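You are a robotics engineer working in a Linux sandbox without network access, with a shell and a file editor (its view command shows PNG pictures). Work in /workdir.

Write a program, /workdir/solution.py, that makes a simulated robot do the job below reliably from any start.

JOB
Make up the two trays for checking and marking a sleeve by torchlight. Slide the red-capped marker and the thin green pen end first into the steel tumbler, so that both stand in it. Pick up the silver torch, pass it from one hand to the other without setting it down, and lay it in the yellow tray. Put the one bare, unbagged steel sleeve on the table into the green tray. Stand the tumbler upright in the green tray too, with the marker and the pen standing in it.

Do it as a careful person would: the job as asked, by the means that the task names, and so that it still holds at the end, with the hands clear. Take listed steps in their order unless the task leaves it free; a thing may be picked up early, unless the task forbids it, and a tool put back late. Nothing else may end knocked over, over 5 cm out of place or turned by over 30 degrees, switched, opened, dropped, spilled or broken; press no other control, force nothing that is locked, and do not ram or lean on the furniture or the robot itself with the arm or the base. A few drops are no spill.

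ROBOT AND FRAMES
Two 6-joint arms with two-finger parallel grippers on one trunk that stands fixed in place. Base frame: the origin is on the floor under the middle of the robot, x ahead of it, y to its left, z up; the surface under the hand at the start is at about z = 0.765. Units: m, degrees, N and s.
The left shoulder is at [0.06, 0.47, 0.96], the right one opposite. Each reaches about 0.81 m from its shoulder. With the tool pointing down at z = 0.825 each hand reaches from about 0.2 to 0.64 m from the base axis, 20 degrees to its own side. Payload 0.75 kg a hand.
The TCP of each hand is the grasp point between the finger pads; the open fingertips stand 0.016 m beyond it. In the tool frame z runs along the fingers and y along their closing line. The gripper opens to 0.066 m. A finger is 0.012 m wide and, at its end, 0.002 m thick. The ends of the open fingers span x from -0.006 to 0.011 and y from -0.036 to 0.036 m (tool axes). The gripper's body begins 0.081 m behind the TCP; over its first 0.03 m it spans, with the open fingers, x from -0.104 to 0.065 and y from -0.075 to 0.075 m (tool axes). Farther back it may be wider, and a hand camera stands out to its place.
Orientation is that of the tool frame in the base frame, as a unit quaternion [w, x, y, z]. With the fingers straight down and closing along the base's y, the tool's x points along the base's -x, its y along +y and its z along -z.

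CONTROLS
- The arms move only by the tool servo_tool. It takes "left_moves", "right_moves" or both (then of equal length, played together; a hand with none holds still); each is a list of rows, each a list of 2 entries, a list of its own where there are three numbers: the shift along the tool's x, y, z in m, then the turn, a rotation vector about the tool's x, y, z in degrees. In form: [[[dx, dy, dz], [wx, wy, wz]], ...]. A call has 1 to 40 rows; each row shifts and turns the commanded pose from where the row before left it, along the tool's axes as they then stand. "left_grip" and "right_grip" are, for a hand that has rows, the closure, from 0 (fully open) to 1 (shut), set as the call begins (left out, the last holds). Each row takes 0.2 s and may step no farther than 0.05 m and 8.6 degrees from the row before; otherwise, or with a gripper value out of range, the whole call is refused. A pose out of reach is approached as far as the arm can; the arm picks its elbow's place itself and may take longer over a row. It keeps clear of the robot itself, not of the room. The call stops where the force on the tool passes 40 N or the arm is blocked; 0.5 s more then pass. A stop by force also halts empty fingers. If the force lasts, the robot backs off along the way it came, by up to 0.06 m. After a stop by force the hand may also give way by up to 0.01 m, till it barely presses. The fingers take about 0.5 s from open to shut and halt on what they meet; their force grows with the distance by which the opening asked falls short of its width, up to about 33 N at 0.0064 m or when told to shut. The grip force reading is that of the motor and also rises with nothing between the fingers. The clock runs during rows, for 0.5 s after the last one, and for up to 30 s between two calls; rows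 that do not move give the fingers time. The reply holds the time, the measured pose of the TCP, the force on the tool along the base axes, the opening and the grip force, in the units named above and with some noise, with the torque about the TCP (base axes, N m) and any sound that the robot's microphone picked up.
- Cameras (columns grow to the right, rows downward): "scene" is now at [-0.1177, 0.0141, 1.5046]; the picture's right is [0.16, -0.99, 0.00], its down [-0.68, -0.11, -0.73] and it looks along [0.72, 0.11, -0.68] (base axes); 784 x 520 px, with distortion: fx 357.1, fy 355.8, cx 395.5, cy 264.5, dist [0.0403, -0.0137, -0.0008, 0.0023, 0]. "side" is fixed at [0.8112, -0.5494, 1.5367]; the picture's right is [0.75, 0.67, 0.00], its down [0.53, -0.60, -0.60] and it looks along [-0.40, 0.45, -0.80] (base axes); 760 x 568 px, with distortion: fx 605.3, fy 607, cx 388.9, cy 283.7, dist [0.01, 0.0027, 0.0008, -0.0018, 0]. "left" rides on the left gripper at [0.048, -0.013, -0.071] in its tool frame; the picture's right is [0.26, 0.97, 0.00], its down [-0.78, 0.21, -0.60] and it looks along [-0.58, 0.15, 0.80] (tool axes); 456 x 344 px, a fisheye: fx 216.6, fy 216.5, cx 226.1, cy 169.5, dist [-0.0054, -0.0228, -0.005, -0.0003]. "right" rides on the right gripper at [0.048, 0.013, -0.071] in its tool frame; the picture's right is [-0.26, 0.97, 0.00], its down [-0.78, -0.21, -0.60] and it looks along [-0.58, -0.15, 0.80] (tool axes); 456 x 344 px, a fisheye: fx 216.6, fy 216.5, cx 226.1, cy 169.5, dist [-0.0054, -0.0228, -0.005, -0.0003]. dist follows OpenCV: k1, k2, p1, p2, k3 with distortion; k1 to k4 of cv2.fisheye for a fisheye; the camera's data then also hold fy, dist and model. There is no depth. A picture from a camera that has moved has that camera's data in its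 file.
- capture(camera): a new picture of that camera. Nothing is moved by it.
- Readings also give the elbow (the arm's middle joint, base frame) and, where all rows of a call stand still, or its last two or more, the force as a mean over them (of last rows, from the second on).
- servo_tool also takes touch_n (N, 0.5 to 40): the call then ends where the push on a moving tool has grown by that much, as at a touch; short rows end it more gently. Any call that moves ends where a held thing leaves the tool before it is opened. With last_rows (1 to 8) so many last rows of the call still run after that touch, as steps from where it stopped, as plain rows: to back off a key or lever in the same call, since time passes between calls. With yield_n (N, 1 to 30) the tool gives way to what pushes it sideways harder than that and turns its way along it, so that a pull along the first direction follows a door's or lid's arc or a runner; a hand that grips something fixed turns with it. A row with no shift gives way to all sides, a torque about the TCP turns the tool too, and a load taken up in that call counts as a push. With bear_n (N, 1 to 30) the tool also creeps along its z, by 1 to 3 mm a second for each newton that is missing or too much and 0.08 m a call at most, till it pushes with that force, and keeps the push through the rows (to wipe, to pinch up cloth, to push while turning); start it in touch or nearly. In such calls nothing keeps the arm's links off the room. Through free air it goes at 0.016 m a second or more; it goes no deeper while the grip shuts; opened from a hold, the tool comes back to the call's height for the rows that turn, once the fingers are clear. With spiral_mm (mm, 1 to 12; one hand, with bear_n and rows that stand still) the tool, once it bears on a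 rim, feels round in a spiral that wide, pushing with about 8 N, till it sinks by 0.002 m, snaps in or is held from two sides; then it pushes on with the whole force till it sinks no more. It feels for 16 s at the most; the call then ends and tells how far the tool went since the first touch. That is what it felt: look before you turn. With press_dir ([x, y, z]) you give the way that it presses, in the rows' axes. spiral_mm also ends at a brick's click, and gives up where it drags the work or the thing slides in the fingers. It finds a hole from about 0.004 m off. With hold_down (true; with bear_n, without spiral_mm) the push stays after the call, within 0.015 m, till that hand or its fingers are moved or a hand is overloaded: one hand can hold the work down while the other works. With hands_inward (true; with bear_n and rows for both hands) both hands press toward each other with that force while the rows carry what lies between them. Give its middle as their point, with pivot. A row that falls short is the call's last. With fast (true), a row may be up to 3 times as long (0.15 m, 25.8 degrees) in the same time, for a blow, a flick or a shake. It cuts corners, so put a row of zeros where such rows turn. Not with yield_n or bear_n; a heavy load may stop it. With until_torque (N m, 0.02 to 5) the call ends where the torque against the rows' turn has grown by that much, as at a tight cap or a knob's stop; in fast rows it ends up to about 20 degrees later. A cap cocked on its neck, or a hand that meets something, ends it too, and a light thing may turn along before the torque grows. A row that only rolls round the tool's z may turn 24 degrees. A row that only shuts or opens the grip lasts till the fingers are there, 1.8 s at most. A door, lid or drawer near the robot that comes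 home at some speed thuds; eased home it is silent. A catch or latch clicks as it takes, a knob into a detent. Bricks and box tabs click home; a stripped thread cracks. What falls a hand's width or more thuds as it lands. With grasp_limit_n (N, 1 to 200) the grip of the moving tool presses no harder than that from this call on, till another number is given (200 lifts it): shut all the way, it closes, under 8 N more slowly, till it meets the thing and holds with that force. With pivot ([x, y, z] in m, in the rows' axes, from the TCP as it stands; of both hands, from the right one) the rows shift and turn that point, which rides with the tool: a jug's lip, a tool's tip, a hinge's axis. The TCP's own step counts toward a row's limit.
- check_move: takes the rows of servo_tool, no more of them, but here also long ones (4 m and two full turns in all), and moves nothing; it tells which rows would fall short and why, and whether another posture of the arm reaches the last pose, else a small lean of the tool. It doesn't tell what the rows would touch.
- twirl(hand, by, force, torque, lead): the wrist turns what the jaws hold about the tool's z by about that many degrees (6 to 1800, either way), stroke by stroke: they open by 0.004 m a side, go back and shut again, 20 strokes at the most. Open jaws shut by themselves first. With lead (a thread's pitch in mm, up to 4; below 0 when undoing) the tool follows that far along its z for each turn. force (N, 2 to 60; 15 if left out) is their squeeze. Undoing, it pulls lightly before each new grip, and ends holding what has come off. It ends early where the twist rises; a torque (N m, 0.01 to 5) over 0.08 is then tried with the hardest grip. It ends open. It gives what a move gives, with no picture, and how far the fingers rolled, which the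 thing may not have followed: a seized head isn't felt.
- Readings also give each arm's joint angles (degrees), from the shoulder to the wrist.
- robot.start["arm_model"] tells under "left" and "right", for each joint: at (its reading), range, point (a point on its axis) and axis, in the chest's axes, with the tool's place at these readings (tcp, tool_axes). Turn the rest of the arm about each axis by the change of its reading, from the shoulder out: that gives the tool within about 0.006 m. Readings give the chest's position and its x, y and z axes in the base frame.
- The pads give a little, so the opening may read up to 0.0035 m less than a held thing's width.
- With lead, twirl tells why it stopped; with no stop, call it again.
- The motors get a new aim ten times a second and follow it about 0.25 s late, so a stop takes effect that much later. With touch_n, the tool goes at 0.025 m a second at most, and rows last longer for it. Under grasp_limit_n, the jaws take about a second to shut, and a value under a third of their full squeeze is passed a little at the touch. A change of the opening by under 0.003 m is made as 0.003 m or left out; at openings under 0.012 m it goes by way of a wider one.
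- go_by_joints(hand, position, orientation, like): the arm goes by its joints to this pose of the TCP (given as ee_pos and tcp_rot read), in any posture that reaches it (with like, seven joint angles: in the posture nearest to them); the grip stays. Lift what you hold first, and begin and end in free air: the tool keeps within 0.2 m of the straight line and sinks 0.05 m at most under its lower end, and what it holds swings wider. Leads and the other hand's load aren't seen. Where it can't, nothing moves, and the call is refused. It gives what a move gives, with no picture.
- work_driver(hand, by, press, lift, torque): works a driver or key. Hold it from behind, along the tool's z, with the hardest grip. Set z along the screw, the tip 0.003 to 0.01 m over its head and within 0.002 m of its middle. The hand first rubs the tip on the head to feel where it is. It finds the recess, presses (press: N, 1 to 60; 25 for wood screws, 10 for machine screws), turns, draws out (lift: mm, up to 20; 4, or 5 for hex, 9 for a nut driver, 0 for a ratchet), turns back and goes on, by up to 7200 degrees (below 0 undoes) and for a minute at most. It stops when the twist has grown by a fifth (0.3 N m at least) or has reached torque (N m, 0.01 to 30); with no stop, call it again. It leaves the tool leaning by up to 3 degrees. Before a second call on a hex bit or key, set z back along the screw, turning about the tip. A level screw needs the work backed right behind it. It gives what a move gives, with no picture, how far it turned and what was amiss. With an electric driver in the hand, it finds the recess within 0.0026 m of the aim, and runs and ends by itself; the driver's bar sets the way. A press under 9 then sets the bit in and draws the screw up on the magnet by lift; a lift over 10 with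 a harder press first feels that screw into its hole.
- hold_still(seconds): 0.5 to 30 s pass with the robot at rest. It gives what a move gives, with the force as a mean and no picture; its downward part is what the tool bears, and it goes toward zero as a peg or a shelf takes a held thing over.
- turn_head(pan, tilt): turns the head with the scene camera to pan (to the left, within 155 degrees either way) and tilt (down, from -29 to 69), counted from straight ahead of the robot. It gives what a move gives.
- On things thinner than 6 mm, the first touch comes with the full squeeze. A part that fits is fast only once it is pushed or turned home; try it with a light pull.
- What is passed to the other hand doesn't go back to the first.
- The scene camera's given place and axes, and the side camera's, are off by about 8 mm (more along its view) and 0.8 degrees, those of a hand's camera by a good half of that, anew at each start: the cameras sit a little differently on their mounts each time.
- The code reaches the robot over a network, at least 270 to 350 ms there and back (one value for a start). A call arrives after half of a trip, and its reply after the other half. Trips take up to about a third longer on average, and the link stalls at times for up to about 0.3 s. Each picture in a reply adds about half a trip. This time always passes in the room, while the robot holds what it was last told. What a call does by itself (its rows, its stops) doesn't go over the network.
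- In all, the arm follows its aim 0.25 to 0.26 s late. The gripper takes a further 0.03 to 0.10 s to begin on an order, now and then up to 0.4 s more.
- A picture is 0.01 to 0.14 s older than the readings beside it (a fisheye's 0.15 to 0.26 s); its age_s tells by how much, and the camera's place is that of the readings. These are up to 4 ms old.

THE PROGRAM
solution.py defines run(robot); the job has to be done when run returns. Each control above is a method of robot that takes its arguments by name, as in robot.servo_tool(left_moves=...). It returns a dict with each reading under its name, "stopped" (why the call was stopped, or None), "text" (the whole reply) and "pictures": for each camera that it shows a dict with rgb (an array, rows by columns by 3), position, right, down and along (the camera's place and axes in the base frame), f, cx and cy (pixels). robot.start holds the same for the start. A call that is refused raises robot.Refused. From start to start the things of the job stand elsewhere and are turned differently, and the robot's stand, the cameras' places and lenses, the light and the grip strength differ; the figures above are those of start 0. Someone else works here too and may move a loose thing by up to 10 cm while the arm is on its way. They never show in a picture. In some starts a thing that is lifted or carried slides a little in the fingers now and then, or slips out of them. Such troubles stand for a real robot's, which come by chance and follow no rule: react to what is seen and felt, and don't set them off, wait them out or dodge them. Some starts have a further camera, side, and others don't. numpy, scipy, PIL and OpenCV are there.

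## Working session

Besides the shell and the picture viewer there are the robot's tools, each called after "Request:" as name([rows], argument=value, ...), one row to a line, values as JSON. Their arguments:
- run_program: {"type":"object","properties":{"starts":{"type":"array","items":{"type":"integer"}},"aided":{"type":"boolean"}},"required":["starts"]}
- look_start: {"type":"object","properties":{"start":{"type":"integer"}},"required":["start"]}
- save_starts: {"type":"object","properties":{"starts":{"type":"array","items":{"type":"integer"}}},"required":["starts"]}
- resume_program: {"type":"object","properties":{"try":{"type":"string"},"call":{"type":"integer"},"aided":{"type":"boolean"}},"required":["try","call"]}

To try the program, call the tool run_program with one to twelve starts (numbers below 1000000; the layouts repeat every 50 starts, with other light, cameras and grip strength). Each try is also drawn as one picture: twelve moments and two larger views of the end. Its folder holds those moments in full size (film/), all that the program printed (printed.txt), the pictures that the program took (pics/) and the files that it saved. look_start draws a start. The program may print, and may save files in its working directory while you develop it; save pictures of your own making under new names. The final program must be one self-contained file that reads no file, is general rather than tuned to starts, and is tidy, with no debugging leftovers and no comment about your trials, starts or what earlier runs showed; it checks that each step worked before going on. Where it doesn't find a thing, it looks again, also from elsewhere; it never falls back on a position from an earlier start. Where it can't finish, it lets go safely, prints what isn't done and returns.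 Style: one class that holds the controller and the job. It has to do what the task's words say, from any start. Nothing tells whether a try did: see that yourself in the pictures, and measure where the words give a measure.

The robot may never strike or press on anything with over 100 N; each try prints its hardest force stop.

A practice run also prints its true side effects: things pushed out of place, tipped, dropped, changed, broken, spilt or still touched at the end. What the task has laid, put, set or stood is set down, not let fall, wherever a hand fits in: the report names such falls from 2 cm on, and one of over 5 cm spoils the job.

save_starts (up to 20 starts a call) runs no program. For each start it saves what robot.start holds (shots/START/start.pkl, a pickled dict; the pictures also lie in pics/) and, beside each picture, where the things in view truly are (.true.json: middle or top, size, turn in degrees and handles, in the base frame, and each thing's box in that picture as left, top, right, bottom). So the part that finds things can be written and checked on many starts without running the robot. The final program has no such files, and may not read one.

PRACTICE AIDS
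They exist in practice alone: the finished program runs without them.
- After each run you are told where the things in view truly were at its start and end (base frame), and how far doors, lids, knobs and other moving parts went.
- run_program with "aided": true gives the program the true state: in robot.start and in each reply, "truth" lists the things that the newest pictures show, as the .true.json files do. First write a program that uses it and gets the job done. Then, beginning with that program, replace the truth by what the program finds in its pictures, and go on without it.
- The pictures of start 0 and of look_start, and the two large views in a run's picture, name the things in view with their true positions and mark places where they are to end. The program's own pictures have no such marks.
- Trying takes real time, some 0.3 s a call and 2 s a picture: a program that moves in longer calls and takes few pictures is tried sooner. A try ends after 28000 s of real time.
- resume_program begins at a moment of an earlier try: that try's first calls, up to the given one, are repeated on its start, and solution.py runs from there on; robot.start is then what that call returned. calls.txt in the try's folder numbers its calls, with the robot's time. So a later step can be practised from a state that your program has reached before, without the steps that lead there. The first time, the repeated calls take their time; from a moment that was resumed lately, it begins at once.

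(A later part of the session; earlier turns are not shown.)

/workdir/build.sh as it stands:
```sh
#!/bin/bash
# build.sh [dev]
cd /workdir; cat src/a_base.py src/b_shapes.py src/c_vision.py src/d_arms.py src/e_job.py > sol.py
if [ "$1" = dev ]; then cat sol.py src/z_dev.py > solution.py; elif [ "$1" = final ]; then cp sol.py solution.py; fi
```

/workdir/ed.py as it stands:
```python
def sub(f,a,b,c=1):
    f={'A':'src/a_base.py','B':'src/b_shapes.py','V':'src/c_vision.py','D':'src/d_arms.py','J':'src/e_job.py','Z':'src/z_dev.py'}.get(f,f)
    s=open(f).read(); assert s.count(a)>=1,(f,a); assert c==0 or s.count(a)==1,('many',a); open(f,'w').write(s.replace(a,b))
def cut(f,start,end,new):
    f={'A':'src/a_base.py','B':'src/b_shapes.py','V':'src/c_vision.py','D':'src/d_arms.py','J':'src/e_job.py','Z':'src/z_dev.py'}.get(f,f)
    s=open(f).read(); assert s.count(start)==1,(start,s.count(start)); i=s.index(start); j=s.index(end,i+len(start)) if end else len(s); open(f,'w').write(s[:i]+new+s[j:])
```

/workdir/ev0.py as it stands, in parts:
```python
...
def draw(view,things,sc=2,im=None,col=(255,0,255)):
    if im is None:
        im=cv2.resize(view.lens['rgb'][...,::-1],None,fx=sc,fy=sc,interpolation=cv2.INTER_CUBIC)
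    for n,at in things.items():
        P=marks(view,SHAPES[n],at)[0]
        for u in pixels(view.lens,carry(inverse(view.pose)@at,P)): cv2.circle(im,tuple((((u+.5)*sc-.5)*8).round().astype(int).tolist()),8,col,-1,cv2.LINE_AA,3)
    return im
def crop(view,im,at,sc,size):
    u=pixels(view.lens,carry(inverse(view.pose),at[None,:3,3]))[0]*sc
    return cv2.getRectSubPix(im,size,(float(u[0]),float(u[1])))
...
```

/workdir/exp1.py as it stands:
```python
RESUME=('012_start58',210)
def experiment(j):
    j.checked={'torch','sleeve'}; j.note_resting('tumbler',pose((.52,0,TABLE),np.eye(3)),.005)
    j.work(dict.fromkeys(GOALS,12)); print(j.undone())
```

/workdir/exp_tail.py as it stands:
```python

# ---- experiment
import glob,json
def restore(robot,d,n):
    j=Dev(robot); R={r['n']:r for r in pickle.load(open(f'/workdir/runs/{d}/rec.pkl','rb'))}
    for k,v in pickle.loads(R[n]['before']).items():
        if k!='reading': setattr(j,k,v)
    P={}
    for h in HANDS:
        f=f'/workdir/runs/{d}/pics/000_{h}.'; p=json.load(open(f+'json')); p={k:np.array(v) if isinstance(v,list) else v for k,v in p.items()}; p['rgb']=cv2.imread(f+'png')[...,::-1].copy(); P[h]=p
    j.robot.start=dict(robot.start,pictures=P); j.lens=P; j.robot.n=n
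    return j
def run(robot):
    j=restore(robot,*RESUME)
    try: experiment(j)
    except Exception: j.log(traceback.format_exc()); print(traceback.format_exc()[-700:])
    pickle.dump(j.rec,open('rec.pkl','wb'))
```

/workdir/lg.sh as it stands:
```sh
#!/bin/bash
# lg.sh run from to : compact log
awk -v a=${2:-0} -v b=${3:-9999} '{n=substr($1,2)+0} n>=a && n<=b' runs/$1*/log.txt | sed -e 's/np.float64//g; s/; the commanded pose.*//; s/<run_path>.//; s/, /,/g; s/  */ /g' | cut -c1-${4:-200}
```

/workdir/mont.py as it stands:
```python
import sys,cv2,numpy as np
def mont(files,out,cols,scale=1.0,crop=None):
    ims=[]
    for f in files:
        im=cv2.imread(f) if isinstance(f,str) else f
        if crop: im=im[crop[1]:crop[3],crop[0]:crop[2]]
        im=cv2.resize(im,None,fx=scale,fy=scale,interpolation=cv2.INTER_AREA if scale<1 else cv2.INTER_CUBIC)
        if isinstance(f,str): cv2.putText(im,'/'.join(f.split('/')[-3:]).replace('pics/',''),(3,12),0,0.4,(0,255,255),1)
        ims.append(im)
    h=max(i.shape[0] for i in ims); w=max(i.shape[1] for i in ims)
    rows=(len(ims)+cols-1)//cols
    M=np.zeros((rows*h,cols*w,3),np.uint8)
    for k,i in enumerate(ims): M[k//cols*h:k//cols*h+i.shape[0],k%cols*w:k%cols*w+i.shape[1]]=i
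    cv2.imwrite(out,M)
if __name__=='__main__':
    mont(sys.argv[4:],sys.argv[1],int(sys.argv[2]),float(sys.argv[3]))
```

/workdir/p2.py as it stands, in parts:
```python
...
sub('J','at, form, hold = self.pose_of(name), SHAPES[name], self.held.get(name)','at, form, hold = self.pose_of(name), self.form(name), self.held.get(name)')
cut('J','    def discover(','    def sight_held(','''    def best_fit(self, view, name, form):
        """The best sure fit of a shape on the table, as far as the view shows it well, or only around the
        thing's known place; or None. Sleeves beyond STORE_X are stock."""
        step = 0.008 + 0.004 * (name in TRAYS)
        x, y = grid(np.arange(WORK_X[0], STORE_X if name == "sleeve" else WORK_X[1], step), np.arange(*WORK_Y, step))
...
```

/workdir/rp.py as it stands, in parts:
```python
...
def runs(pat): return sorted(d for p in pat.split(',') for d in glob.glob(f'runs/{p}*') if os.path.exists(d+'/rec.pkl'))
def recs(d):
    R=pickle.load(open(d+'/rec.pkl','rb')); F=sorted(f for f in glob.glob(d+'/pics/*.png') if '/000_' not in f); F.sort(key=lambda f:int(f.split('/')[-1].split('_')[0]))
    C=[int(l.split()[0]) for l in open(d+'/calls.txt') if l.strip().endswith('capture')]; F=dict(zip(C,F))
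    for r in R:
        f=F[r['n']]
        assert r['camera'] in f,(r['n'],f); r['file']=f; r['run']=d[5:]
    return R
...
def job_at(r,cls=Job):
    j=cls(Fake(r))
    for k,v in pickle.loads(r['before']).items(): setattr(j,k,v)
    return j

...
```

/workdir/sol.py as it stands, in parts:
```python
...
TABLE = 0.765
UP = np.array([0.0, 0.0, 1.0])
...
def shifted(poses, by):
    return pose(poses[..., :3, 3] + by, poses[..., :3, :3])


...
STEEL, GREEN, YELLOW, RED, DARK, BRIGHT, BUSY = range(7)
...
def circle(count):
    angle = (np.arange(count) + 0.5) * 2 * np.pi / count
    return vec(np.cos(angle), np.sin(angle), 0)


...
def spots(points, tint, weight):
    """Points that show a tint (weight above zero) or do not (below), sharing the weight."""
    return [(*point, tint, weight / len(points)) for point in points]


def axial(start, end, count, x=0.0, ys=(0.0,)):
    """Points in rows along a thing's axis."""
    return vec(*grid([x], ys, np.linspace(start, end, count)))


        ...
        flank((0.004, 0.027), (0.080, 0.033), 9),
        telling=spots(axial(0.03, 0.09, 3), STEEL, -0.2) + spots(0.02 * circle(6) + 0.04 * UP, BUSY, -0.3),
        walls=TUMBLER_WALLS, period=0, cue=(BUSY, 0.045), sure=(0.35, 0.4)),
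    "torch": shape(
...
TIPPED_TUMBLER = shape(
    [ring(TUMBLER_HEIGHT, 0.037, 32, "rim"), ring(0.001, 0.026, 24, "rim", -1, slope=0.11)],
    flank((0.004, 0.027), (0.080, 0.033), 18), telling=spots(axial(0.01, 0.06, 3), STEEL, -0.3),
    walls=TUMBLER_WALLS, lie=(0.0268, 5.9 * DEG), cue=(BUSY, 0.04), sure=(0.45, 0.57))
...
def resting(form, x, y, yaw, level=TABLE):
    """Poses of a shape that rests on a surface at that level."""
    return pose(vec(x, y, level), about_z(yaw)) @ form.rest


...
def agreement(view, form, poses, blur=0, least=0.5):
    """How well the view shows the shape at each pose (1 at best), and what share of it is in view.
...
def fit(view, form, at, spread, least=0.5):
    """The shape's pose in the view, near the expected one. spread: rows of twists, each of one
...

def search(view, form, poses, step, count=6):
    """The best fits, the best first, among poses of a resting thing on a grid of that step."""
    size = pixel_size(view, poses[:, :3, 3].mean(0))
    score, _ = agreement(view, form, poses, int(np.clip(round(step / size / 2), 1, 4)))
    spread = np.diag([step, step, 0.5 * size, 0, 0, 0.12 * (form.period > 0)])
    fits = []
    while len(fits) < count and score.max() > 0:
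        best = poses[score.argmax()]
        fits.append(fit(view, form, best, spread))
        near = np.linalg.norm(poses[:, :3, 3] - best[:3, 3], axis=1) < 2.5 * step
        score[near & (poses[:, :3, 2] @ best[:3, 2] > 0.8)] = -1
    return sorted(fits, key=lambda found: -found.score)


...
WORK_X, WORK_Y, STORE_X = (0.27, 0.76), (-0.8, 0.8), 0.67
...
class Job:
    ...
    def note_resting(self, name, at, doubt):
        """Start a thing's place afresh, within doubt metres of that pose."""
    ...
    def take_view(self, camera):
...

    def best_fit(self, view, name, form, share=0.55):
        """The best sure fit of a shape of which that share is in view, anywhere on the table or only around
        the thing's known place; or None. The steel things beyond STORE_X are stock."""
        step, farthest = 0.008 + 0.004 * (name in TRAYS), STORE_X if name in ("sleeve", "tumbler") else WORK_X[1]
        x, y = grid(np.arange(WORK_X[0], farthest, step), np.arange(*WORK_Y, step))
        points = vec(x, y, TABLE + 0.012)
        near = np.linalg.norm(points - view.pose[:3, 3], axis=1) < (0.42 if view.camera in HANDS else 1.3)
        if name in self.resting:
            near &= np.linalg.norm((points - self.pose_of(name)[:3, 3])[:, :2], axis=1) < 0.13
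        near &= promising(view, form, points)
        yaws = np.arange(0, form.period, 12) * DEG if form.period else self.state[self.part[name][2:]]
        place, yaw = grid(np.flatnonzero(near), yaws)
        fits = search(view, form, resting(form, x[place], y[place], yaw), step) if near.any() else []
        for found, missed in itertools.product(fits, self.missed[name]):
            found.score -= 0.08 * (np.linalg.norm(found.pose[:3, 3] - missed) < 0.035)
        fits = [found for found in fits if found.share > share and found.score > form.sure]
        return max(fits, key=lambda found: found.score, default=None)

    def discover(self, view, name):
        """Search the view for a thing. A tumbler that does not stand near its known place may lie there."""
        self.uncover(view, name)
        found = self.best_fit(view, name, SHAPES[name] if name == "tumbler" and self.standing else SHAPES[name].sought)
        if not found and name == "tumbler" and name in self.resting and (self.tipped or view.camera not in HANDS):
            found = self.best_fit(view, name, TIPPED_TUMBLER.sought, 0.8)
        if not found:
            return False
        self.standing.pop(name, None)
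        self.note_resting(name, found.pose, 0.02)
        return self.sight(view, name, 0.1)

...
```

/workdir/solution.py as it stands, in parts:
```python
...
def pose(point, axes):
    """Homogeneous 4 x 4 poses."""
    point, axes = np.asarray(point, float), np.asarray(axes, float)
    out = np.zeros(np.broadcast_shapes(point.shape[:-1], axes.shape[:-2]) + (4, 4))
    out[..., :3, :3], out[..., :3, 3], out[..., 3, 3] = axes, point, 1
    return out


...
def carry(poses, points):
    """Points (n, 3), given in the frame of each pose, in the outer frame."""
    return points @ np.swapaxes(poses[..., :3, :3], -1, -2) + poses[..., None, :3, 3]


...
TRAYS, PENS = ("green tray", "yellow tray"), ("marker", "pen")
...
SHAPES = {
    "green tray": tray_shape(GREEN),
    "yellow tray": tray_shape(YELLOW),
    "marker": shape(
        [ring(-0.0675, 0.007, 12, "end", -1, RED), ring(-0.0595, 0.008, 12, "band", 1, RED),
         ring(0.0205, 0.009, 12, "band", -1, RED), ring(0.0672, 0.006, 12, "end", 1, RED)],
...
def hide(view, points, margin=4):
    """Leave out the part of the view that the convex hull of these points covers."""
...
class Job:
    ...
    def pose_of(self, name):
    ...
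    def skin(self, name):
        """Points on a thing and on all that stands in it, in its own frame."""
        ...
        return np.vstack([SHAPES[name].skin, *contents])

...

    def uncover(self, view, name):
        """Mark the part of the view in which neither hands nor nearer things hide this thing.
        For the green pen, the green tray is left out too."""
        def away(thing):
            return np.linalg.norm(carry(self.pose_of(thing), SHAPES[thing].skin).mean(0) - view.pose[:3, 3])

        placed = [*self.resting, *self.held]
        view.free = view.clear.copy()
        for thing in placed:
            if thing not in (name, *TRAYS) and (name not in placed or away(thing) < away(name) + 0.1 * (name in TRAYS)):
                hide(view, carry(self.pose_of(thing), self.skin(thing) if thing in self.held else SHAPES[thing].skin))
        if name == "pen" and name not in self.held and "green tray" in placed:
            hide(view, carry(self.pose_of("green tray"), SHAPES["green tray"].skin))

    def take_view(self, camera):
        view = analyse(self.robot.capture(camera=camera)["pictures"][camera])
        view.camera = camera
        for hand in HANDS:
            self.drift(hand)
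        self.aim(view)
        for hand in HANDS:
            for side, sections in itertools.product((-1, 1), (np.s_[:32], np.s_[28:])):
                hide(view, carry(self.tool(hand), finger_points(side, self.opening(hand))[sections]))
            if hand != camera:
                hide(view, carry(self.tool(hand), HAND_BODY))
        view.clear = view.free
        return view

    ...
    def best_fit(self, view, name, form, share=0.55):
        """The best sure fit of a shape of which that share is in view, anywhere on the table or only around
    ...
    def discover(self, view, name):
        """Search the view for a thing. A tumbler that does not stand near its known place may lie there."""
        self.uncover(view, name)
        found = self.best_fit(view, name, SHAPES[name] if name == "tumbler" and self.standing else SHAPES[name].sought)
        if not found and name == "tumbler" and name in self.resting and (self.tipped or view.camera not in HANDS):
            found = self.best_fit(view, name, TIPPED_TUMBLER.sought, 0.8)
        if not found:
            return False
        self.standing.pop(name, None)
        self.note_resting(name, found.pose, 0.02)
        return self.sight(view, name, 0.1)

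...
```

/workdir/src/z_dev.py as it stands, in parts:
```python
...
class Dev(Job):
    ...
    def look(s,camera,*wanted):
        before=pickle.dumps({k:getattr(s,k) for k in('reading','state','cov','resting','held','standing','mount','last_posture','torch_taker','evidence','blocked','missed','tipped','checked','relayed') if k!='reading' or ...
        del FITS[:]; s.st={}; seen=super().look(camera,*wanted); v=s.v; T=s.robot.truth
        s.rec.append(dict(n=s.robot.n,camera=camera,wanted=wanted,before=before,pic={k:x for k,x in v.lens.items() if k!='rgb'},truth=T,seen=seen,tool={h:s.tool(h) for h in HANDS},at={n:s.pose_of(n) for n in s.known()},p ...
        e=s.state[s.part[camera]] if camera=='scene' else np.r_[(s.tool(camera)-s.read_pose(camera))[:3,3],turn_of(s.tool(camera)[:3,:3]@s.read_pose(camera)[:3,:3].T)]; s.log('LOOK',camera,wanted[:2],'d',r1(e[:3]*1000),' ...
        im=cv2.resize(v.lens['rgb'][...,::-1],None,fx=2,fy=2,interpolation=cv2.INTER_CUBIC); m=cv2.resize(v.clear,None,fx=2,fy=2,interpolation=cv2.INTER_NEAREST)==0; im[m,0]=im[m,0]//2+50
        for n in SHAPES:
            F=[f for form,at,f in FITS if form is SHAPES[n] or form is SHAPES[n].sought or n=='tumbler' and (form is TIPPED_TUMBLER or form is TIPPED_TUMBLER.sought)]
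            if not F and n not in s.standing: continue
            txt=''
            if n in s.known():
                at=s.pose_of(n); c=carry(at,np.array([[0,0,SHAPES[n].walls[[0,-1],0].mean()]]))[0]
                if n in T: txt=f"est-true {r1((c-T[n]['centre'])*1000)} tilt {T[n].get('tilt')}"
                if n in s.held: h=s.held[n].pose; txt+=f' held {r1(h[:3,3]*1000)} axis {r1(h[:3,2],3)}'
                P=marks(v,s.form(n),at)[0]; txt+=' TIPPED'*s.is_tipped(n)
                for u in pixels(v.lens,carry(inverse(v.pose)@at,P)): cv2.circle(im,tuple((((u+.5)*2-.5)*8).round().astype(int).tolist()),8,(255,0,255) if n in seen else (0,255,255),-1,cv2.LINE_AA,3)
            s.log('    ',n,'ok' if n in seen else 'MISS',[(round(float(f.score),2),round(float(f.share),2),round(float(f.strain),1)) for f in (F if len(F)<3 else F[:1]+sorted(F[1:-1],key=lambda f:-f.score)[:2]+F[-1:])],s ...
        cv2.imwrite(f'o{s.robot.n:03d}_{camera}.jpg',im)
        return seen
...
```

Request:
resume_program(try="012_start58", call=210, aided=true)

```text
start 58: the program ran to its end; ended at 937 s after 125 calls; force stops 0; side effects: tumbler tipped; picture: runs/017_start58/film.png
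truly, at the start (base frame, m): marker pen middle [0.405, -0.249, 0.774], turned -91.0 degrees; tumbler top [0.519, 0.002, 0.769], turned -158.0 degrees; pen middle [0.387, -0.129, 0.77], turned -20.0 degrees; torch middle [0.364, 0.163, 0.787], turned 41.0 degrees; yellow sample tray top [0.521, -0.278, 0.767], turned -75.0 degrees; bare steel sleeve middle [0.364, -0.025, 0.782], turned 159.0 degrees; green bore-ok tray top [0.543, 0.162, 0.767], turned 91.0 degrees; steel tumbler middle [0.519, 0.002, 0.814], turned -158.0 degrees; yellow sample tray middle [0.521, -0.278, 0.782], turned -75.0 degrees; green bore-ok tray middle [0.543, 0.162, 0.782], turned 91.0 degrees; bagged steel sleeve middle [0.713, -0.239, 0.783], turned -172.0 degrees; bagged steel sleeve middle [0.713, -0.315, 0.783], turned 112.0 degrees; bagged steel sleeve middle [0.74, -0.165, 0.783], turned -70.0 degrees; bagged steel sleeve middle [0.703, -0.395, 0.783], turned 34.0 degrees
truly, at the end (base frame, m): marker pen middle [0.598, -0.022, 0.779], turned 36.0 degrees; tumbler top [0.541, -0.063, 0.793], turned -51.0 degrees; pen middle [0.597, -0.004, 0.778], turned -141.0 degrees; torch middle [0.526, -0.283, 0.786], turned 102.0 degrees; yellow sample tray top [0.521, -0.278, 0.767], turned -75.0 degrees; bare steel sleeve middle [0.546, 0.12, 0.786], turned -131.0 degrees; green bore-ok tray top [0.543, 0.162, 0.767], turned 91.0 degrees; steel tumbler middle [0.576, -0.035, 0.797], turned -51.0 degrees; green bore-ok tray middle [0.543, 0.162, 0.782], turned 91.0 degrees; bagged steel sleeve middle [0.715, 0.21, 0.785], turned 130.0 degrees; milky bag middle [0.716, 0.228, 0.767]; milky bag middle [0.719, 0.218, 0.766]; lid middle [0.5, -0.77, 1.013], turned 90.0 degrees; yellow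 sample tray middle [0.521, -0.278, 0.782], turned -75.0 degrees; light blue rag middle [0.674, 0.462, 0.774], its own corners [[0.725, 0.439, 0.768], [0.745, 0.553, 0.768], [0.592, 0.542, 0.768], [0.582, 0.383, 0.769]], 79% lying open; green water bottle middle [0.5, -0.77, 0.891], turned 90.0 degrees
Setback: the left hand closed to 0.000 m on the tumbler.
Setback: the left hand closed to 0.000 m on the tumbler.
Setback: the tumbler is not where it was.
Setback: the tumbler is not where it was.
Setback: the tumbler is not where it was.
Setback: the tumbler is not where it was.
['pen', 'tumbler']
```

```bash
cd /workdir && ./lg.sh 017_start58 210 260 170 | grep -E "LOOK|tumbler|RECOV" | head -30;  python3 mont.py v/a.png 1 0.7 runs/017_start58/o21[12]_scene.jpg
```

```text
[211] LOOK scene ('marker','tumbler') d [-9.0,0.1,-1.3] e [0.1,-1.3,-0.7]
[211] tumbler ok [(0.21,1.0,3.7),(0.48,1.0,0.3),(0.46,1.0,2.5),(0.41,1.0,0.2)] est-true [-79.3,147.1,20.5] tilt 84
[213] LOOK left ('tumbler','marker') d [0.7,-2.2,0.2] e [0.4,-3.0,-0.5]
[213] tumbler MISS [(0.25,1.0,3.2),(0.28,0.9,1.0),(0.28,1.0,0.6),(0.18,0.68,0.5)] est-true [-79.3,147.1,20.5] tilt 84
[215] LOOK left ('tumbler','marker') d [0.4,-2.0,-0.3] e [0.4,-2.7,-1.4]
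[215] tumbler MISS [(0.22,1.0,4.7),(0.31,1.0,0.6),(0.3,0.9,2.5),(0.21,1.0,0.5)] est-true [-79.3,147.1,20.5] tilt 84
[217] LOOK scene ('marker',) d [-9.1,-0.1,-1.0] e [0.1,-1.3,-0.7]
[217] tumbler ok [(0.5,1.0,1.4)] est-true [-82.5,146.1,20.5] tilt 84
[218] LOOK scene ('pen','tumbler') d [-9.2,-0.2,-0.4] e [0.1,-1.2,-0.7]
[218] tumbler ok [(0.47,1.0,1.4)] est-true [-81.7,146.4,20.5] tilt 84
[220] LOOK left ('pen','pen') d [0.2,0.7,3.0] e [1.4,-2.7,-1.0]
[222] LOOK left ('pen','pen') d [1.8,-1.8,2.7] e [2.1,-2.8,-0.2]
[222] tumbler MISS [(0.06,0.6,1.1)] est-true [-81.6,146.3,20.5] tilt 84
[224] LOOK scene ('pen',) d [-9.1,-0.0,-0.2] e [0.1,-1.2,-0.7]
[224] tumbler ok [(0.49,1.0,1.5)] est-true [-81.3,146.3,20.5] tilt 84
[226] LOOK scene ('pen',) d [-10.6,-0.9,1.7] e [-0.3,-1.2,-0.9]
[226] tumbler ok [(0.41,1.0,1.8)] est-true [-81.0,145.3,20.5] tilt 84
[228] LOOK scene ('pen',) d [-9.6,-0.8,-0.5] e [0.4,-1.0,-0.5]
[228] tumbler ok [(0.45,1.0,1.0)] est-true [-80.7,145.6,20.5] tilt 84
[230] LOOK left ('pen',) d [1.5,-0.3,0.1] e [-0.1,-3.1,-0.5]
[230] tumbler MISS [(0.22,0.41,2.4)] est-true [-80.7,145.6,20.5] tilt 84
[232] LOOK left ('pen',) d [1.4,-0.1,2.2] e [0.9,-3.2,-0.6]
[234] LOOK left ('pen',) d [1.2,1.1,1.8] e [2.2,-2.2,-0.7]
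[237] LOOK right ('pen',) d [2.0,-3.4,-0.0] e [-1.5,-0.5,-2.1]
[239] LOOK right ('pen',) d [0.5,-5.9,2.5] e [-1.8,-0.3,-2.5]
[241] LOOK right ('pen',) d [-0.9,-6.7,2.8] e [-1.5,0.3,-2.5]
[244] LOOK scene ('pen','tumbler') d [-9.1,-2.5,0.9] e [0.2,-1.2,-0.6]
[244] tumbler ok [(0.51,1.0,1.4)] est-true [-81.3,145.5,20.5] tilt 84
[245] LOOK scene ('pen',) d [-9.3,-3.3,1.4] e [0.2,-1.2,-0.6]
[245] tumbler ok [(0.5,1.0,1.3)] est-true [-81.4,145.5,20.5] tilt 84
```

View /workdir/v/a.png

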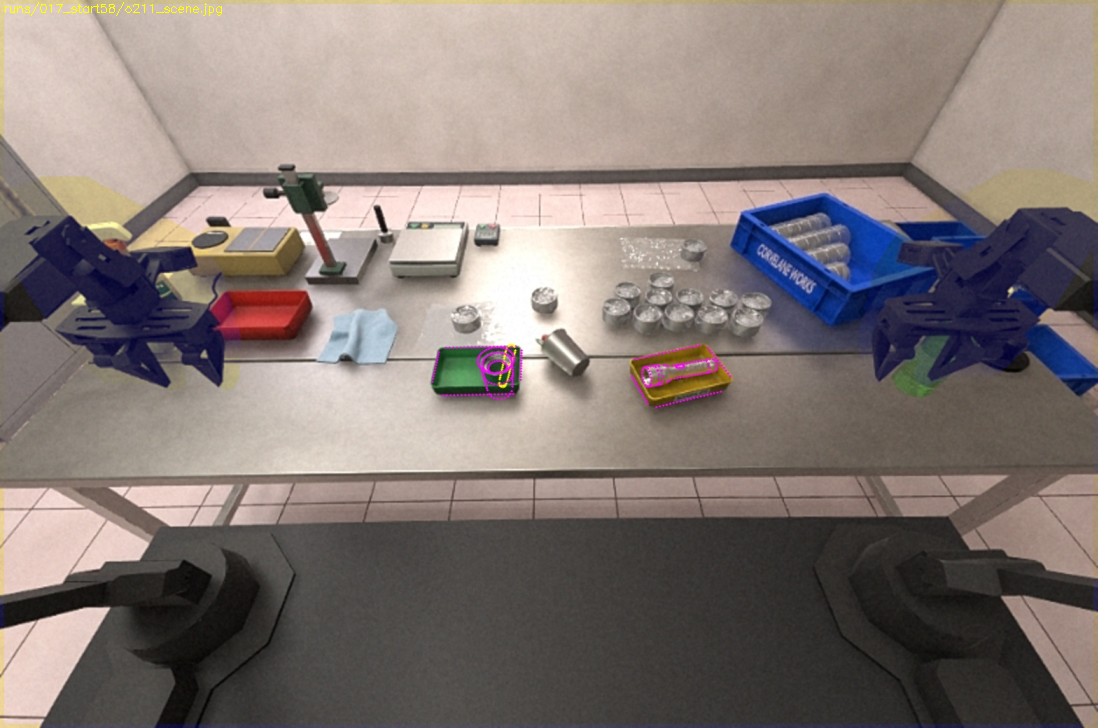

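```bash
cd /workdir && python3 - <<'EOF'
from ed import *
cut('J','    def uncover(','    def take_view','''    def uncover(self, view, name, searching=False):
        """Mark the part of the view in which neither hands nor nearer things hide this thing.
        A search leaves out all other things but the trays; that for the green pen, the green tray too."""
        def away(thing):
            return np.linalg.norm(carry(self.pose_of(thing), SHAPES[thing].skin).mean(0) - view.pose[:3, 3])

        placed = {*self.resting, *self.held}
        view.free = view.clear.copy()
        for thing in placed - {name, *TRAYS}:
            if searching or name in TRAYS or away(thing) < away(name):
                hide(view, carry(self.pose_of(thing), self.skin(thing) if thing in self.held else SHAPES[thing].skin))
        if name == "pen" and name not in self.held and "green tray" in placed:
            hide(view, carry(self.pose_of("green tray"), SHAPES["green tray"].skin))

''')
sub('J','''            if searching or name in TRAYS or away(thing) < away(name):''','''            if searching or away(thing) < away(name) + 0.1 * (name in TRAYS):''')
sub('J','''        self.uncover(view, name)
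        found = self.best_fit(''','''        self.uncover(view, name, searching=True)
        found = self.best_fit(''')
EOF
./build.sh dev; cat exp_tail.py exp1.py >> solution.py
```

```text
(no output)
```

Request:
resume_program(try="012_start58", call=210, aided=true)

```text
start 58: the program ran to its end; ended at 816 s after 77 calls; force stops 0; side effects: tumbler tipped; picture: runs/018_start58/film.png
truly, at the start (base frame, m): marker pen middle [0.405, -0.249, 0.774], turned -91.0 degrees; tumbler top [0.519, 0.002, 0.769], turned -158.0 degrees; pen middle [0.387, -0.129, 0.77], turned -20.0 degrees; torch middle [0.364, 0.163, 0.787], turned 41.0 degrees; yellow sample tray top [0.521, -0.278, 0.767], turned -75.0 degrees; bare steel sleeve middle [0.364, -0.025, 0.782], turned 159.0 degrees; green bore-ok tray top [0.543, 0.162, 0.767], turned 91.0 degrees; steel tumbler middle [0.519, 0.002, 0.814], turned -158.0 degrees; yellow sample tray middle [0.521, -0.278, 0.782], turned -75.0 degrees; green bore-ok tray middle [0.543, 0.162, 0.782], turned 91.0 degrees; bagged steel sleeve middle [0.713, -0.239, 0.783], turned -172.0 degrees; bagged steel sleeve middle [0.713, -0.315, 0.783], turned 112.0 degrees; bagged steel sleeve middle [0.74, -0.165, 0.783], turned -70.0 degrees; bagged steel sleeve middle [0.703, -0.395, 0.783], turned 34.0 degrees
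truly, at the end (base frame, m): marker pen middle [0.598, -0.022, 0.779], turned 36.0 degrees; tumbler top [0.541, -0.063, 0.793], turned -51.0 degrees; pen middle [0.597, -0.004, 0.778], turned -141.0 degrees; torch middle [0.526, -0.283, 0.786], turned 102.0 degrees; yellow sample tray top [0.521, -0.278, 0.767], turned -75.0 degrees; bare steel sleeve middle [0.546, 0.12, 0.786], turned -131.0 degrees; green bore-ok tray top [0.543, 0.162, 0.767], turned 91.0 degrees; steel tumbler middle [0.576, -0.035, 0.797], turned -51.0 degrees; lid middle [0.5, -0.77, 1.013], turned 90.0 degrees; yellow sample tray middle [0.521, -0.278, 0.782], turned -75.0 degrees; green water bottle middle [0.5, -0.77, 0.891], turned 90.0 degrees
Setback: the left hand closed to 0.000 m on the tumbler.
['pen']
```

```bash
cd /workdir && ./lg.sh 018_start58 210 290 170 | grep -E "LOOK|tumbler|RECOV" | head -24; ./lg.sh 018_start58 255 290 170 | grep -E "tumbler|RECOV|grip" | tail -22; python3 mont.py v/a.png 1 0.7 runs/018_start58/o21[12]_scene.jpg
```

```text
[211] LOOK scene ('marker','tumbler') d [-9.0,0.1,-1.5] e [0.1,-1.3,-0.7]
[211] tumbler ok [(0.21,1.0,3.6),(0.62,0.56,0.0),(0.54,0.48,1.0),(0.62,0.52,1.2)] est-true [-61.8,135.2,20.5] tilt 84
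[213] LOOK left ('tumbler','marker') d [-0.5,-3.2,0.9] e [0.4,-2.9,-0.7]
[213] tumbler MISS [(0.15,1.0,3.0),(0.21,0.57,0.4),(0.2,0.58,2.9),(0.19,0.71,0.3)] est-true [-61.8,135.2,20.5] tilt 84
[215] LOOK left ('tumbler','marker') d [-1.5,-1.8,-0.4] e [0.3,-3.0,-1.3]
[215] tumbler MISS [(0.12,1.0,1.9),(0.31,0.47,0.4),(0.28,0.76,0.4),(0.21,0.56,0.4)] est-true [-61.8,135.2,20.5] tilt 84
[217] LOOK scene ('marker',) d [-9.0,0.0,-1.3] e [0.1,-1.3,-0.7]
[217] tumbler ok [(0.46,1.0,1.7)] est-true [-72.2,132.9,20.5] tilt 84
[218] LOOK scene ('pen','tumbler') d [-9.1,-0.1,-1.1] e [0.1,-1.3,-0.7]
[218] tumbler ok [(0.43,1.0,0.9)] est-true [-73.3,133.0,20.5] tilt 84
[220] LOOK left ('pen','pen') d [0.1,0.6,2.7] e [1.3,-2.9,-0.9]
[222] LOOK left ('pen','pen') d [1.8,-1.9,2.5] e [2.1,-2.9,-0.1]
[222] tumbler MISS [(0.07,0.68,3.1)] est-true [-73.3,132.9,20.5] tilt 84
[224] LOOK scene ('pen',) d [-9.0,0.1,-1.3] e [0.1,-1.3,-0.7]
[224] tumbler ok [(0.42,1.0,0.8)] est-true [-73.8,132.9,20.5] tilt 84
[226] LOOK scene ('pen',) d [-9.7,-0.3,-0.5] e [-0.4,-1.2,-0.9]
[226] tumbler ok [(0.4,1.0,1.4)] est-true [-74.3,132.1,20.5] tilt 84
[228] LOOK scene ('pen',) d [-9.0,-0.4,-2.3] e [0.4,-1.1,-0.6]
[228] tumbler ok [(0.36,1.0,1.4)] est-true [-74.6,132.1,20.5] tilt 84
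[230] LOOK left ('pen',) d [1.4,-0.4,-0.1] e [-0.2,-3.1,-0.5]
[230] tumbler MISS [(0.24,0.44,2.2)] est-true [-74.6,132.1,20.5] tilt 84
[232] LOOK left ('pen',) d [1.7,-0.2,2.0] e [0.9,-3.3,-0.5]
[234] LOOK left ('pen',) d [1.5,1.0,1.5] e [2.1,-2.3,-0.6]
[237] LOOK right ('pen',) d [2.0,-3.3,-0.0] e [-1.5,-0.5,-2.1]
[265] plan_pick left tumbler green tray (1.33,'gap',0.026,'z',[0.15,-0.15,-0.98],'x',[-0.95,0.26,-0.18])
[267] LOOK left ('tumbler',) d [2.1,-3.4,1.9] e [0.7,-2.9,-0.1]
[267] tumbler MISS [(0.24,1.0,3.8),(0.31,1.0,0.5),(0.3,0.7,0.6),(0.22,0.92,0.6)] est-true [-72.9,132.6,20.5] tilt 84
[269] LOOK left ('tumbler',) d [2.8,-3.0,0.8] e [1.5,-2.9,-0.2]
[269] tumbler ok [(0.15,1.0,1.3),(0.37,0.89,0.6),(0.36,0.86,3.0),(0.37,0.93,1.5)] est-true [-58.3,195.3,20.5] tilt 84
[269] plan_pick left tumbler green tray (0.58,'gap',0.026,'z',[0.1,-0.18,-0.98],'x',[-0.85,0.5,-0.18])
[271] LOOK left ('tumbler',) d [1.9,-2.3,2.6] e [1.2,-3.0,-0.0]
[271] tumbler ok [(0.44,1.0,3.1)] est-true [-59.2,187.6,20.5] tilt 84
[271] plan_pick left tumbler green tray (0.59,'gap',0.026,'z',[0.1,-0.18,-0.98],'x',[-0.85,0.49,-0.18])
[272] grip left 0.026 -> 0.0256 0.0 F [-5.0,3.3,0.9]
[276] grip left 0 -> 0.0 26.0 F [-4.1,2.2,2.1]
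[276] RECOVER the left hand closed to 0.000 m on the tumbler
[277] grip left 0.02 -> 0.0198 0.0 F [2.3,-0.6,0.1]
[280] grip left 0.066 -> 0.0659 0.0 F [-2.1,-0.5,-2.5]
[281] LOOK scene ('tumbler','green tray') d [-10.0,-2.5,-2.2] e [0.2,-1.4,-0.6]
[281] tumbler MISS [(-0.02,1.0,2.5),(0.75,0.56,1.0),(0.67,0.53,0.3),(0.42,0.49,1.5)] est-true [-59.2,187.6,20.5] tilt 84
[283] LOOK left ('tumbler','tumbler') d [1.9,-1.2,2.0] e [0.8,-3.2,-0.6]
[283] tumbler MISS [(0.3,1.0,0.5),(0.26,0.79,0.6),(0.26,0.87,0.9),(0.2,0.62,0.9)] est-true [-59.1,187.6,20.5] tilt 84
[285] LOOK left ('tumbler','tumbler') d [0.5,0.4,0.9] e [0.7,-3.1,-1.1]
[285] tumbler MISS [(0.18,1.0,1.4),(0.37,0.9,0.8),(0.34,0.56,0.6),(0.33,0.88,1.5)] est-true [-38.9,263.9,20.5] tilt 84
[287] LOOK scene ('tumbler',) d [-10.1,-1.9,-2.6] e [0.2,-1.4,-0.6]
[287] tumbler ok [(0.57,0.55,0.0),(0.38,1.0,1.0),(0.37,1.0,0.3),(0.59,0.54,1.0)] est-true [-60.9,134.9,20.5] tilt 84
```

View /workdir/v/a.png

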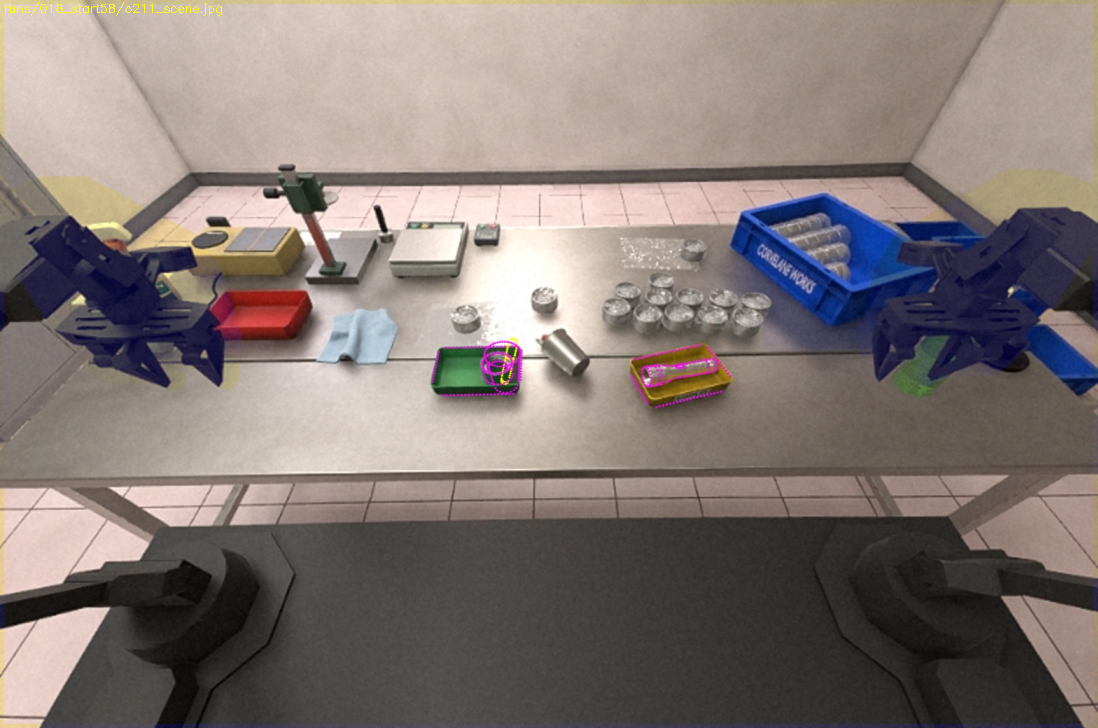

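```bash
cd /workdir && python3 - <<'EOF'
from ed import *
sub('B','''        telling=spots(axial(0.03, 0.09, 3), STEEL, -0.2) + spots(0.02 * circle(6) + 0.04 * UP, BUSY, -0.3),
''','''        spots(0.027 * circle(8) + 0.06 * UP, STEEL, -0.3), spots(0.02 * circle(6) + 0.04 * UP, BUSY, -0.3),
''')
sub('V','def search(view, form, poses, step, count=6):','def search(view, form, poses, step, least, count=6):')
sub('V','int(np.clip(round(step / size / 2), 1, 4)))','int(np.clip(round(step / size / 2), 1, 4)), least)')
sub('V','fits.append(fit(view, form, best, spread))','fits.append(fit(view, form, best, spread, least))')
sub('J','''    def best_fit(self, view, name, form, share=0.55):
        """The best sure fit of a shape of which that share is in view, anywhere on the table or only around
        the thing's known place; or None. The steel things beyond STORE_X are stock."""
''','''    def best_fit(self, view, name, form):
        """The best sure fit of a shape on the table, as far as the view shows it well, or only around the
        thing's known place; or None. The steel things beyond STORE_X are stock."""
''')
sub('J','''        fits = search(view, form, resting(form, x[place], y[place], yaw), step) if near.any() else []''','''        least = 0.85 if name == "tumbler" else 0.65
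        fits = search(view, form, resting(form, x[place], y[place], yaw), step, least) if near.any() else []''')
sub('J','found.share > share and','found.share > least - 0.1 and')
sub('J','TIPPED_TUMBLER.sought, 0.8)','TIPPED_TUMBLER.sought)')
EOF
./build.sh; cat > et4.py <<'EOF'
from rp import *
# tumbler: re-discover near a place 7 cm off, and afresh
for d in runs(sys.argv[1]):
    last={}; out=[]
    for r in recs(d):
        T=r['truth'].get('tumbler'); b=pickle.loads(r['before'])
        if 'tumbler' in b['held'] or not T: continue
        c=np.array(T['centre']); tip=abs(T['tilt'])>60
        if r['camera']!='scene' and (tip or 'tumbler' not in r['wanted'] or np.linalg.norm(c-r['pose'][:3,3])>.36): continue
        key=(r['camera'],tuple((c*20).round()),tip,len(b['standing']),len(b['held']))
        if key in last: continue
        last[key]=1
        j=job_at(r); v=j.take_view(r['camera']); v.pose=r['pose']
        fresh='tumbler' not in j.resting
        if not fresh: j.note_resting('tumbler',pose(np.r_[c[:2]+(-.05,.04),TABLE],np.eye(3)),.005)
        j.uncover(v,'tumbler',True); res=''
        for form in (SHAPES['tumbler'] if j.standing else SHAPES['tumbler'].sought,TIPPED_TUMBLER.sought)[:1+(r['camera']=='scene' and not fresh)]:
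            import copy; f2=copy.copy(form); f2.sure=0.2; f=j.best_fit(v,'tumbler',f2)
            res+=' -' if f is None else ' %.2f%s'%(f.score,'' if np.linalg.norm(carry(f.pose,np.array([[0,0,.048]]))[0]-c)<.04 else '!')
        out.append(f"{r['n']}{r['camera'][0]}{'T'*tip}{'F'*fresh}{len(j.standing)}{res}")
    print(d[5:],' | '.join(out),flush=True)
EOF
(timeout 570 python3 et4.py 012_start5 > e1.txt & timeout 570 python3 et4.py 012_start6,014 > e2.txt; wait); cat e1.txt e2.txt
```

```text
012_start51 4sF0 0.59 | 23r0 0.60 | 32s1 0.65 0.66 | 47r1 0.50 | 56s2 0.65 0.60! | 118l2 0.55 | 139s2 0.41 0.36!
012_start53 4sF0 0.60 | 18r0 0.60 | 27s1 0.64 0.58! | 42r1 0.61 | 52s2 0.61 0.57! | 116r2 0.66 | 133s2 0.70 0.46 | 135l2 0.52 | 147s2 0.70 0.44 | 150l2 0.60 | 169s2 0.34! 0.47! | 171s1 0.31! 0.39!
012_start54 4sF0 0.51 | 19r0 0.79 | 29s1 0.60 0.58 | 43r1 0.59 | 53s2 0.53 0.54 | 55l2 0.57 | 164l1 0.57 | 182sT2 0.21! 0.69 | 338sT1 0.21! 0.71
012_start55 4sF0 0.56 | 16r0 0.68 | 26s1 0.62 0.62 | 41r1 0.56 | 49s1 0.64 0.63 | 62s2 0.66 0.62 | 64l2 0.55 | 123s2 0.65 0.64 | 164s2 0.31 0.37! | 166s1 0.21! 0.37!
012_start56 4sF0 0.66 | 18r0 0.77 | 28s1 0.67 0.59 | 59l1 0.55 | 64s1 0.68 0.59 | 104s2 0.67 0.55 | 169l2 0.59 | 188s2 0.33 0.41! | 190s1 0.29 0.37!
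012_start57 4sF0 0.50 | 31r0 0.70 | 40s1 0.50 0.54 | 55r1 0.62 | 64s2 0.53 0.57 | 66r2 0.62 | 162s2 0.68 0.44 | 165l2 0.50 | 186s2 0.44 0.38! | 189l2 0.36
012_start58 4sF0 0.50 | 19r0 0.65 | 28s1 0.63 0.62 | 42r1 0.61 | 52s2 0.63 0.60 | 210sT1 0.22! 0.69
012_start59 4sF0 0.65 | 16r0 0.64 | 25s1 0.61 0.59 | 40r1 0.59 | 49s2 0.25! 0.58 | 51l2 0.23 | 137sT1 0.23! 0.60
012_start60 4sF0 0.61 | 17r0 0.63 | 26s1 0.72 0.62 | 41r1 0.56 | 50s2 0.69 0.57 | 106s2 0.69 0.56 | 118s2 0.71 0.56 | 121l2 0.53 | 141s2 0.39 0.37! | 143s1 0.33 0.37!
012_start61 4sF0 0.57 | 20r0 0.72 | 30s1 0.62 0.57 | 44l1 0.51 | 53s2 0.63 0.51 | 117l2 0.58 | 150s2 0.36 0.39!
012_start62 4sF0 0.51 | 18r0 0.69 | 27s1 0.67 0.55 | 42r1 0.66 | 51s2 0.69 0.55 | 112l2 0.55 | 124sTF2 0.36!
012_start63 4sF0 0.55 | 21l0 0.54 | 30s1 0.58 0.58! | 45r1 0.59 | 54s2 0.65 0.58! | 118l2 0.44 | 139s2 0.36 0.32!
014_start54 4sF0 0.47
014_start57 4sF0 0.57 | 17r0 0.55 | 27s1 0.63 0.59 | 42r1 0.67 | 51s2 0.58 0.58 | 117r2 0.64 | 152s2 0.60 0.45 | 154l2 0.52 | 176s2 0.34 0.38!
014_start58 4sF0 0.53 | 19r0 0.63 | 28s1 0.63 0.57 | 57r1 0.71 | 66s2 0.61 0.58 | 68l2 0.49 | 158s2 0.40 0.41! | 161l2 0.40
014_start59 4sF0 0.65 | 16r0 0.58 | 25s1 0.67 0.63 | 40r1 0.65 | 49s2 0.62 0.57 | 113l2 0.50 | 134s2 0.44 0.38! | 137l2 0.38!
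014_start62 4sF0 0.52 | 18r0 0.65 | 27s1 0.59 0.56 | 40r1 0.65 | 49s2 0.57 0.54 | 51l2 0.50 | 179s2 0.34 0.37!
014_start84 4sF0 0.59 | 18r0 0.56 | 27s1 0.65 0.55 | 42r1 0.62 | 51s2 0.64 0.56 | 53l2 0.48 | 86s2 0.64 0.55 | 223s2 0.58 0.45 | 253s2 0.57 0.48 | 263l2 0.54 | 284s2 0.39 0.40!
```

```bash
cd /workdir && cat > et5.py <<'EOF'
from rp import *
import copy
ims=[]
for d in runs(sys.argv[1]):
    out=[]
    for r in recs(d):
        T=r['truth'].get('tumbler'); b=pickle.loads(r['before'])
        if 'tumbler' in b['held'] or not T or 'tumbler' not in r['at'] or T['centre'][2]<.816 or abs(T['tilt'])>5 or 'tumbler' not in r['seen']: continue
        if len(out)>2: break
        j=job_at(r); v=j.take_view(r['camera']); v.pose=r['pose']; at=r['at']['tumbler']; f=SHAPES['tumbler']; f0=copy.copy(f); f0.spots=f.spots[:0]
        j.uncover(v,'tumbler'); a=[agreement(v,g,at[None]) for g in(f0,f)]; j.uncover(v,'tumbler',True); s=agreement(v,f,at[None],0,.85)
        out.append(f"{r['n']}{r['camera'][0]} {a[0][0][0]:.2f} {a[1][0][0]:.2f} sh {a[1][1][0]:.2f} search {s[0][0]:.2f} sh {s[1][0]:.2f}")
        if len(out)==1 and len(ims)<8: ims.append(crop(v,draw(v,{'tumbler':at},5),shifted(at,.05*UP),5,(380,380)))
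    print(d[5:],' | '.join(out))
cv2.imwrite('v/a.png',np.vstack([np.hstack(ims[:4]),np.hstack(ims[4:8])]))
EOF
python3 et5.py 014,012_start51,012_start56,012_start60,012_start61,012_start63
```

```text
012_start51 139s 0.63 0.42 sh 1.00 search 0.42 sh 1.00 | 140s 0.63 0.41 sh 1.00 search 0.41 sh 1.00
012_start56 188s 0.54 0.29 sh 1.00 search 0.29 sh 1.00 | 189s 0.55 0.30 sh 1.00 search 0.30 sh 1.00 | 190s 0.54 0.30 sh 1.00 search 0.23 sh 0.81
012_start60 141s 0.58 0.39 sh 1.00 search 0.39 sh 1.00 | 142s 0.58 0.39 sh 1.00 search 0.39 sh 1.00 | 143s 0.57 0.38 sh 1.00 search 0.33 sh 0.82
012_start61 150s 0.59 0.37 sh 1.00 search 0.37 sh 1.00 | 151s 0.59 0.38 sh 1.00 search 0.38 sh 1.00
012_start63 139s 0.59 0.39 sh 1.00 search 0.39 sh 1.00 | 140s 0.58 0.38 sh 1.00 search 0.38 sh 1.00
014_start54 
014_start57 176s 0.59 0.35 sh 1.00 search 0.35 sh 1.00 | 177s 0.59 0.35 sh 1.00 search 0.35 sh 1.00
014_start58 158s 0.57 0.38 sh 1.00 search 0.38 sh 1.00 | 159s 0.57 0.40 sh 1.00 search 0.40 sh 1.00 | 161l 0.52 0.41 sh 1.00 search 0.41 sh 1.00
014_start59 134s 0.63 0.43 sh 1.00 search 0.43 sh 1.00 | 135s 0.62 0.43 sh 1.00 search 0.43 sh 1.00 | 137l 0.59 0.41 sh 1.00 search 0.41 sh 1.00
014_start62 179s 0.55 0.33 sh 1.00 search 0.33 sh 1.00 | 180s 0.54 0.33 sh 1.00 search 0.33 sh 1.00
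014_start84 284s 0.60 0.37 sh 1.00 search 0.37 sh 1.00 | 285s 0.60 0.37 sh 1.00 search 0.37 sh 1.00
```

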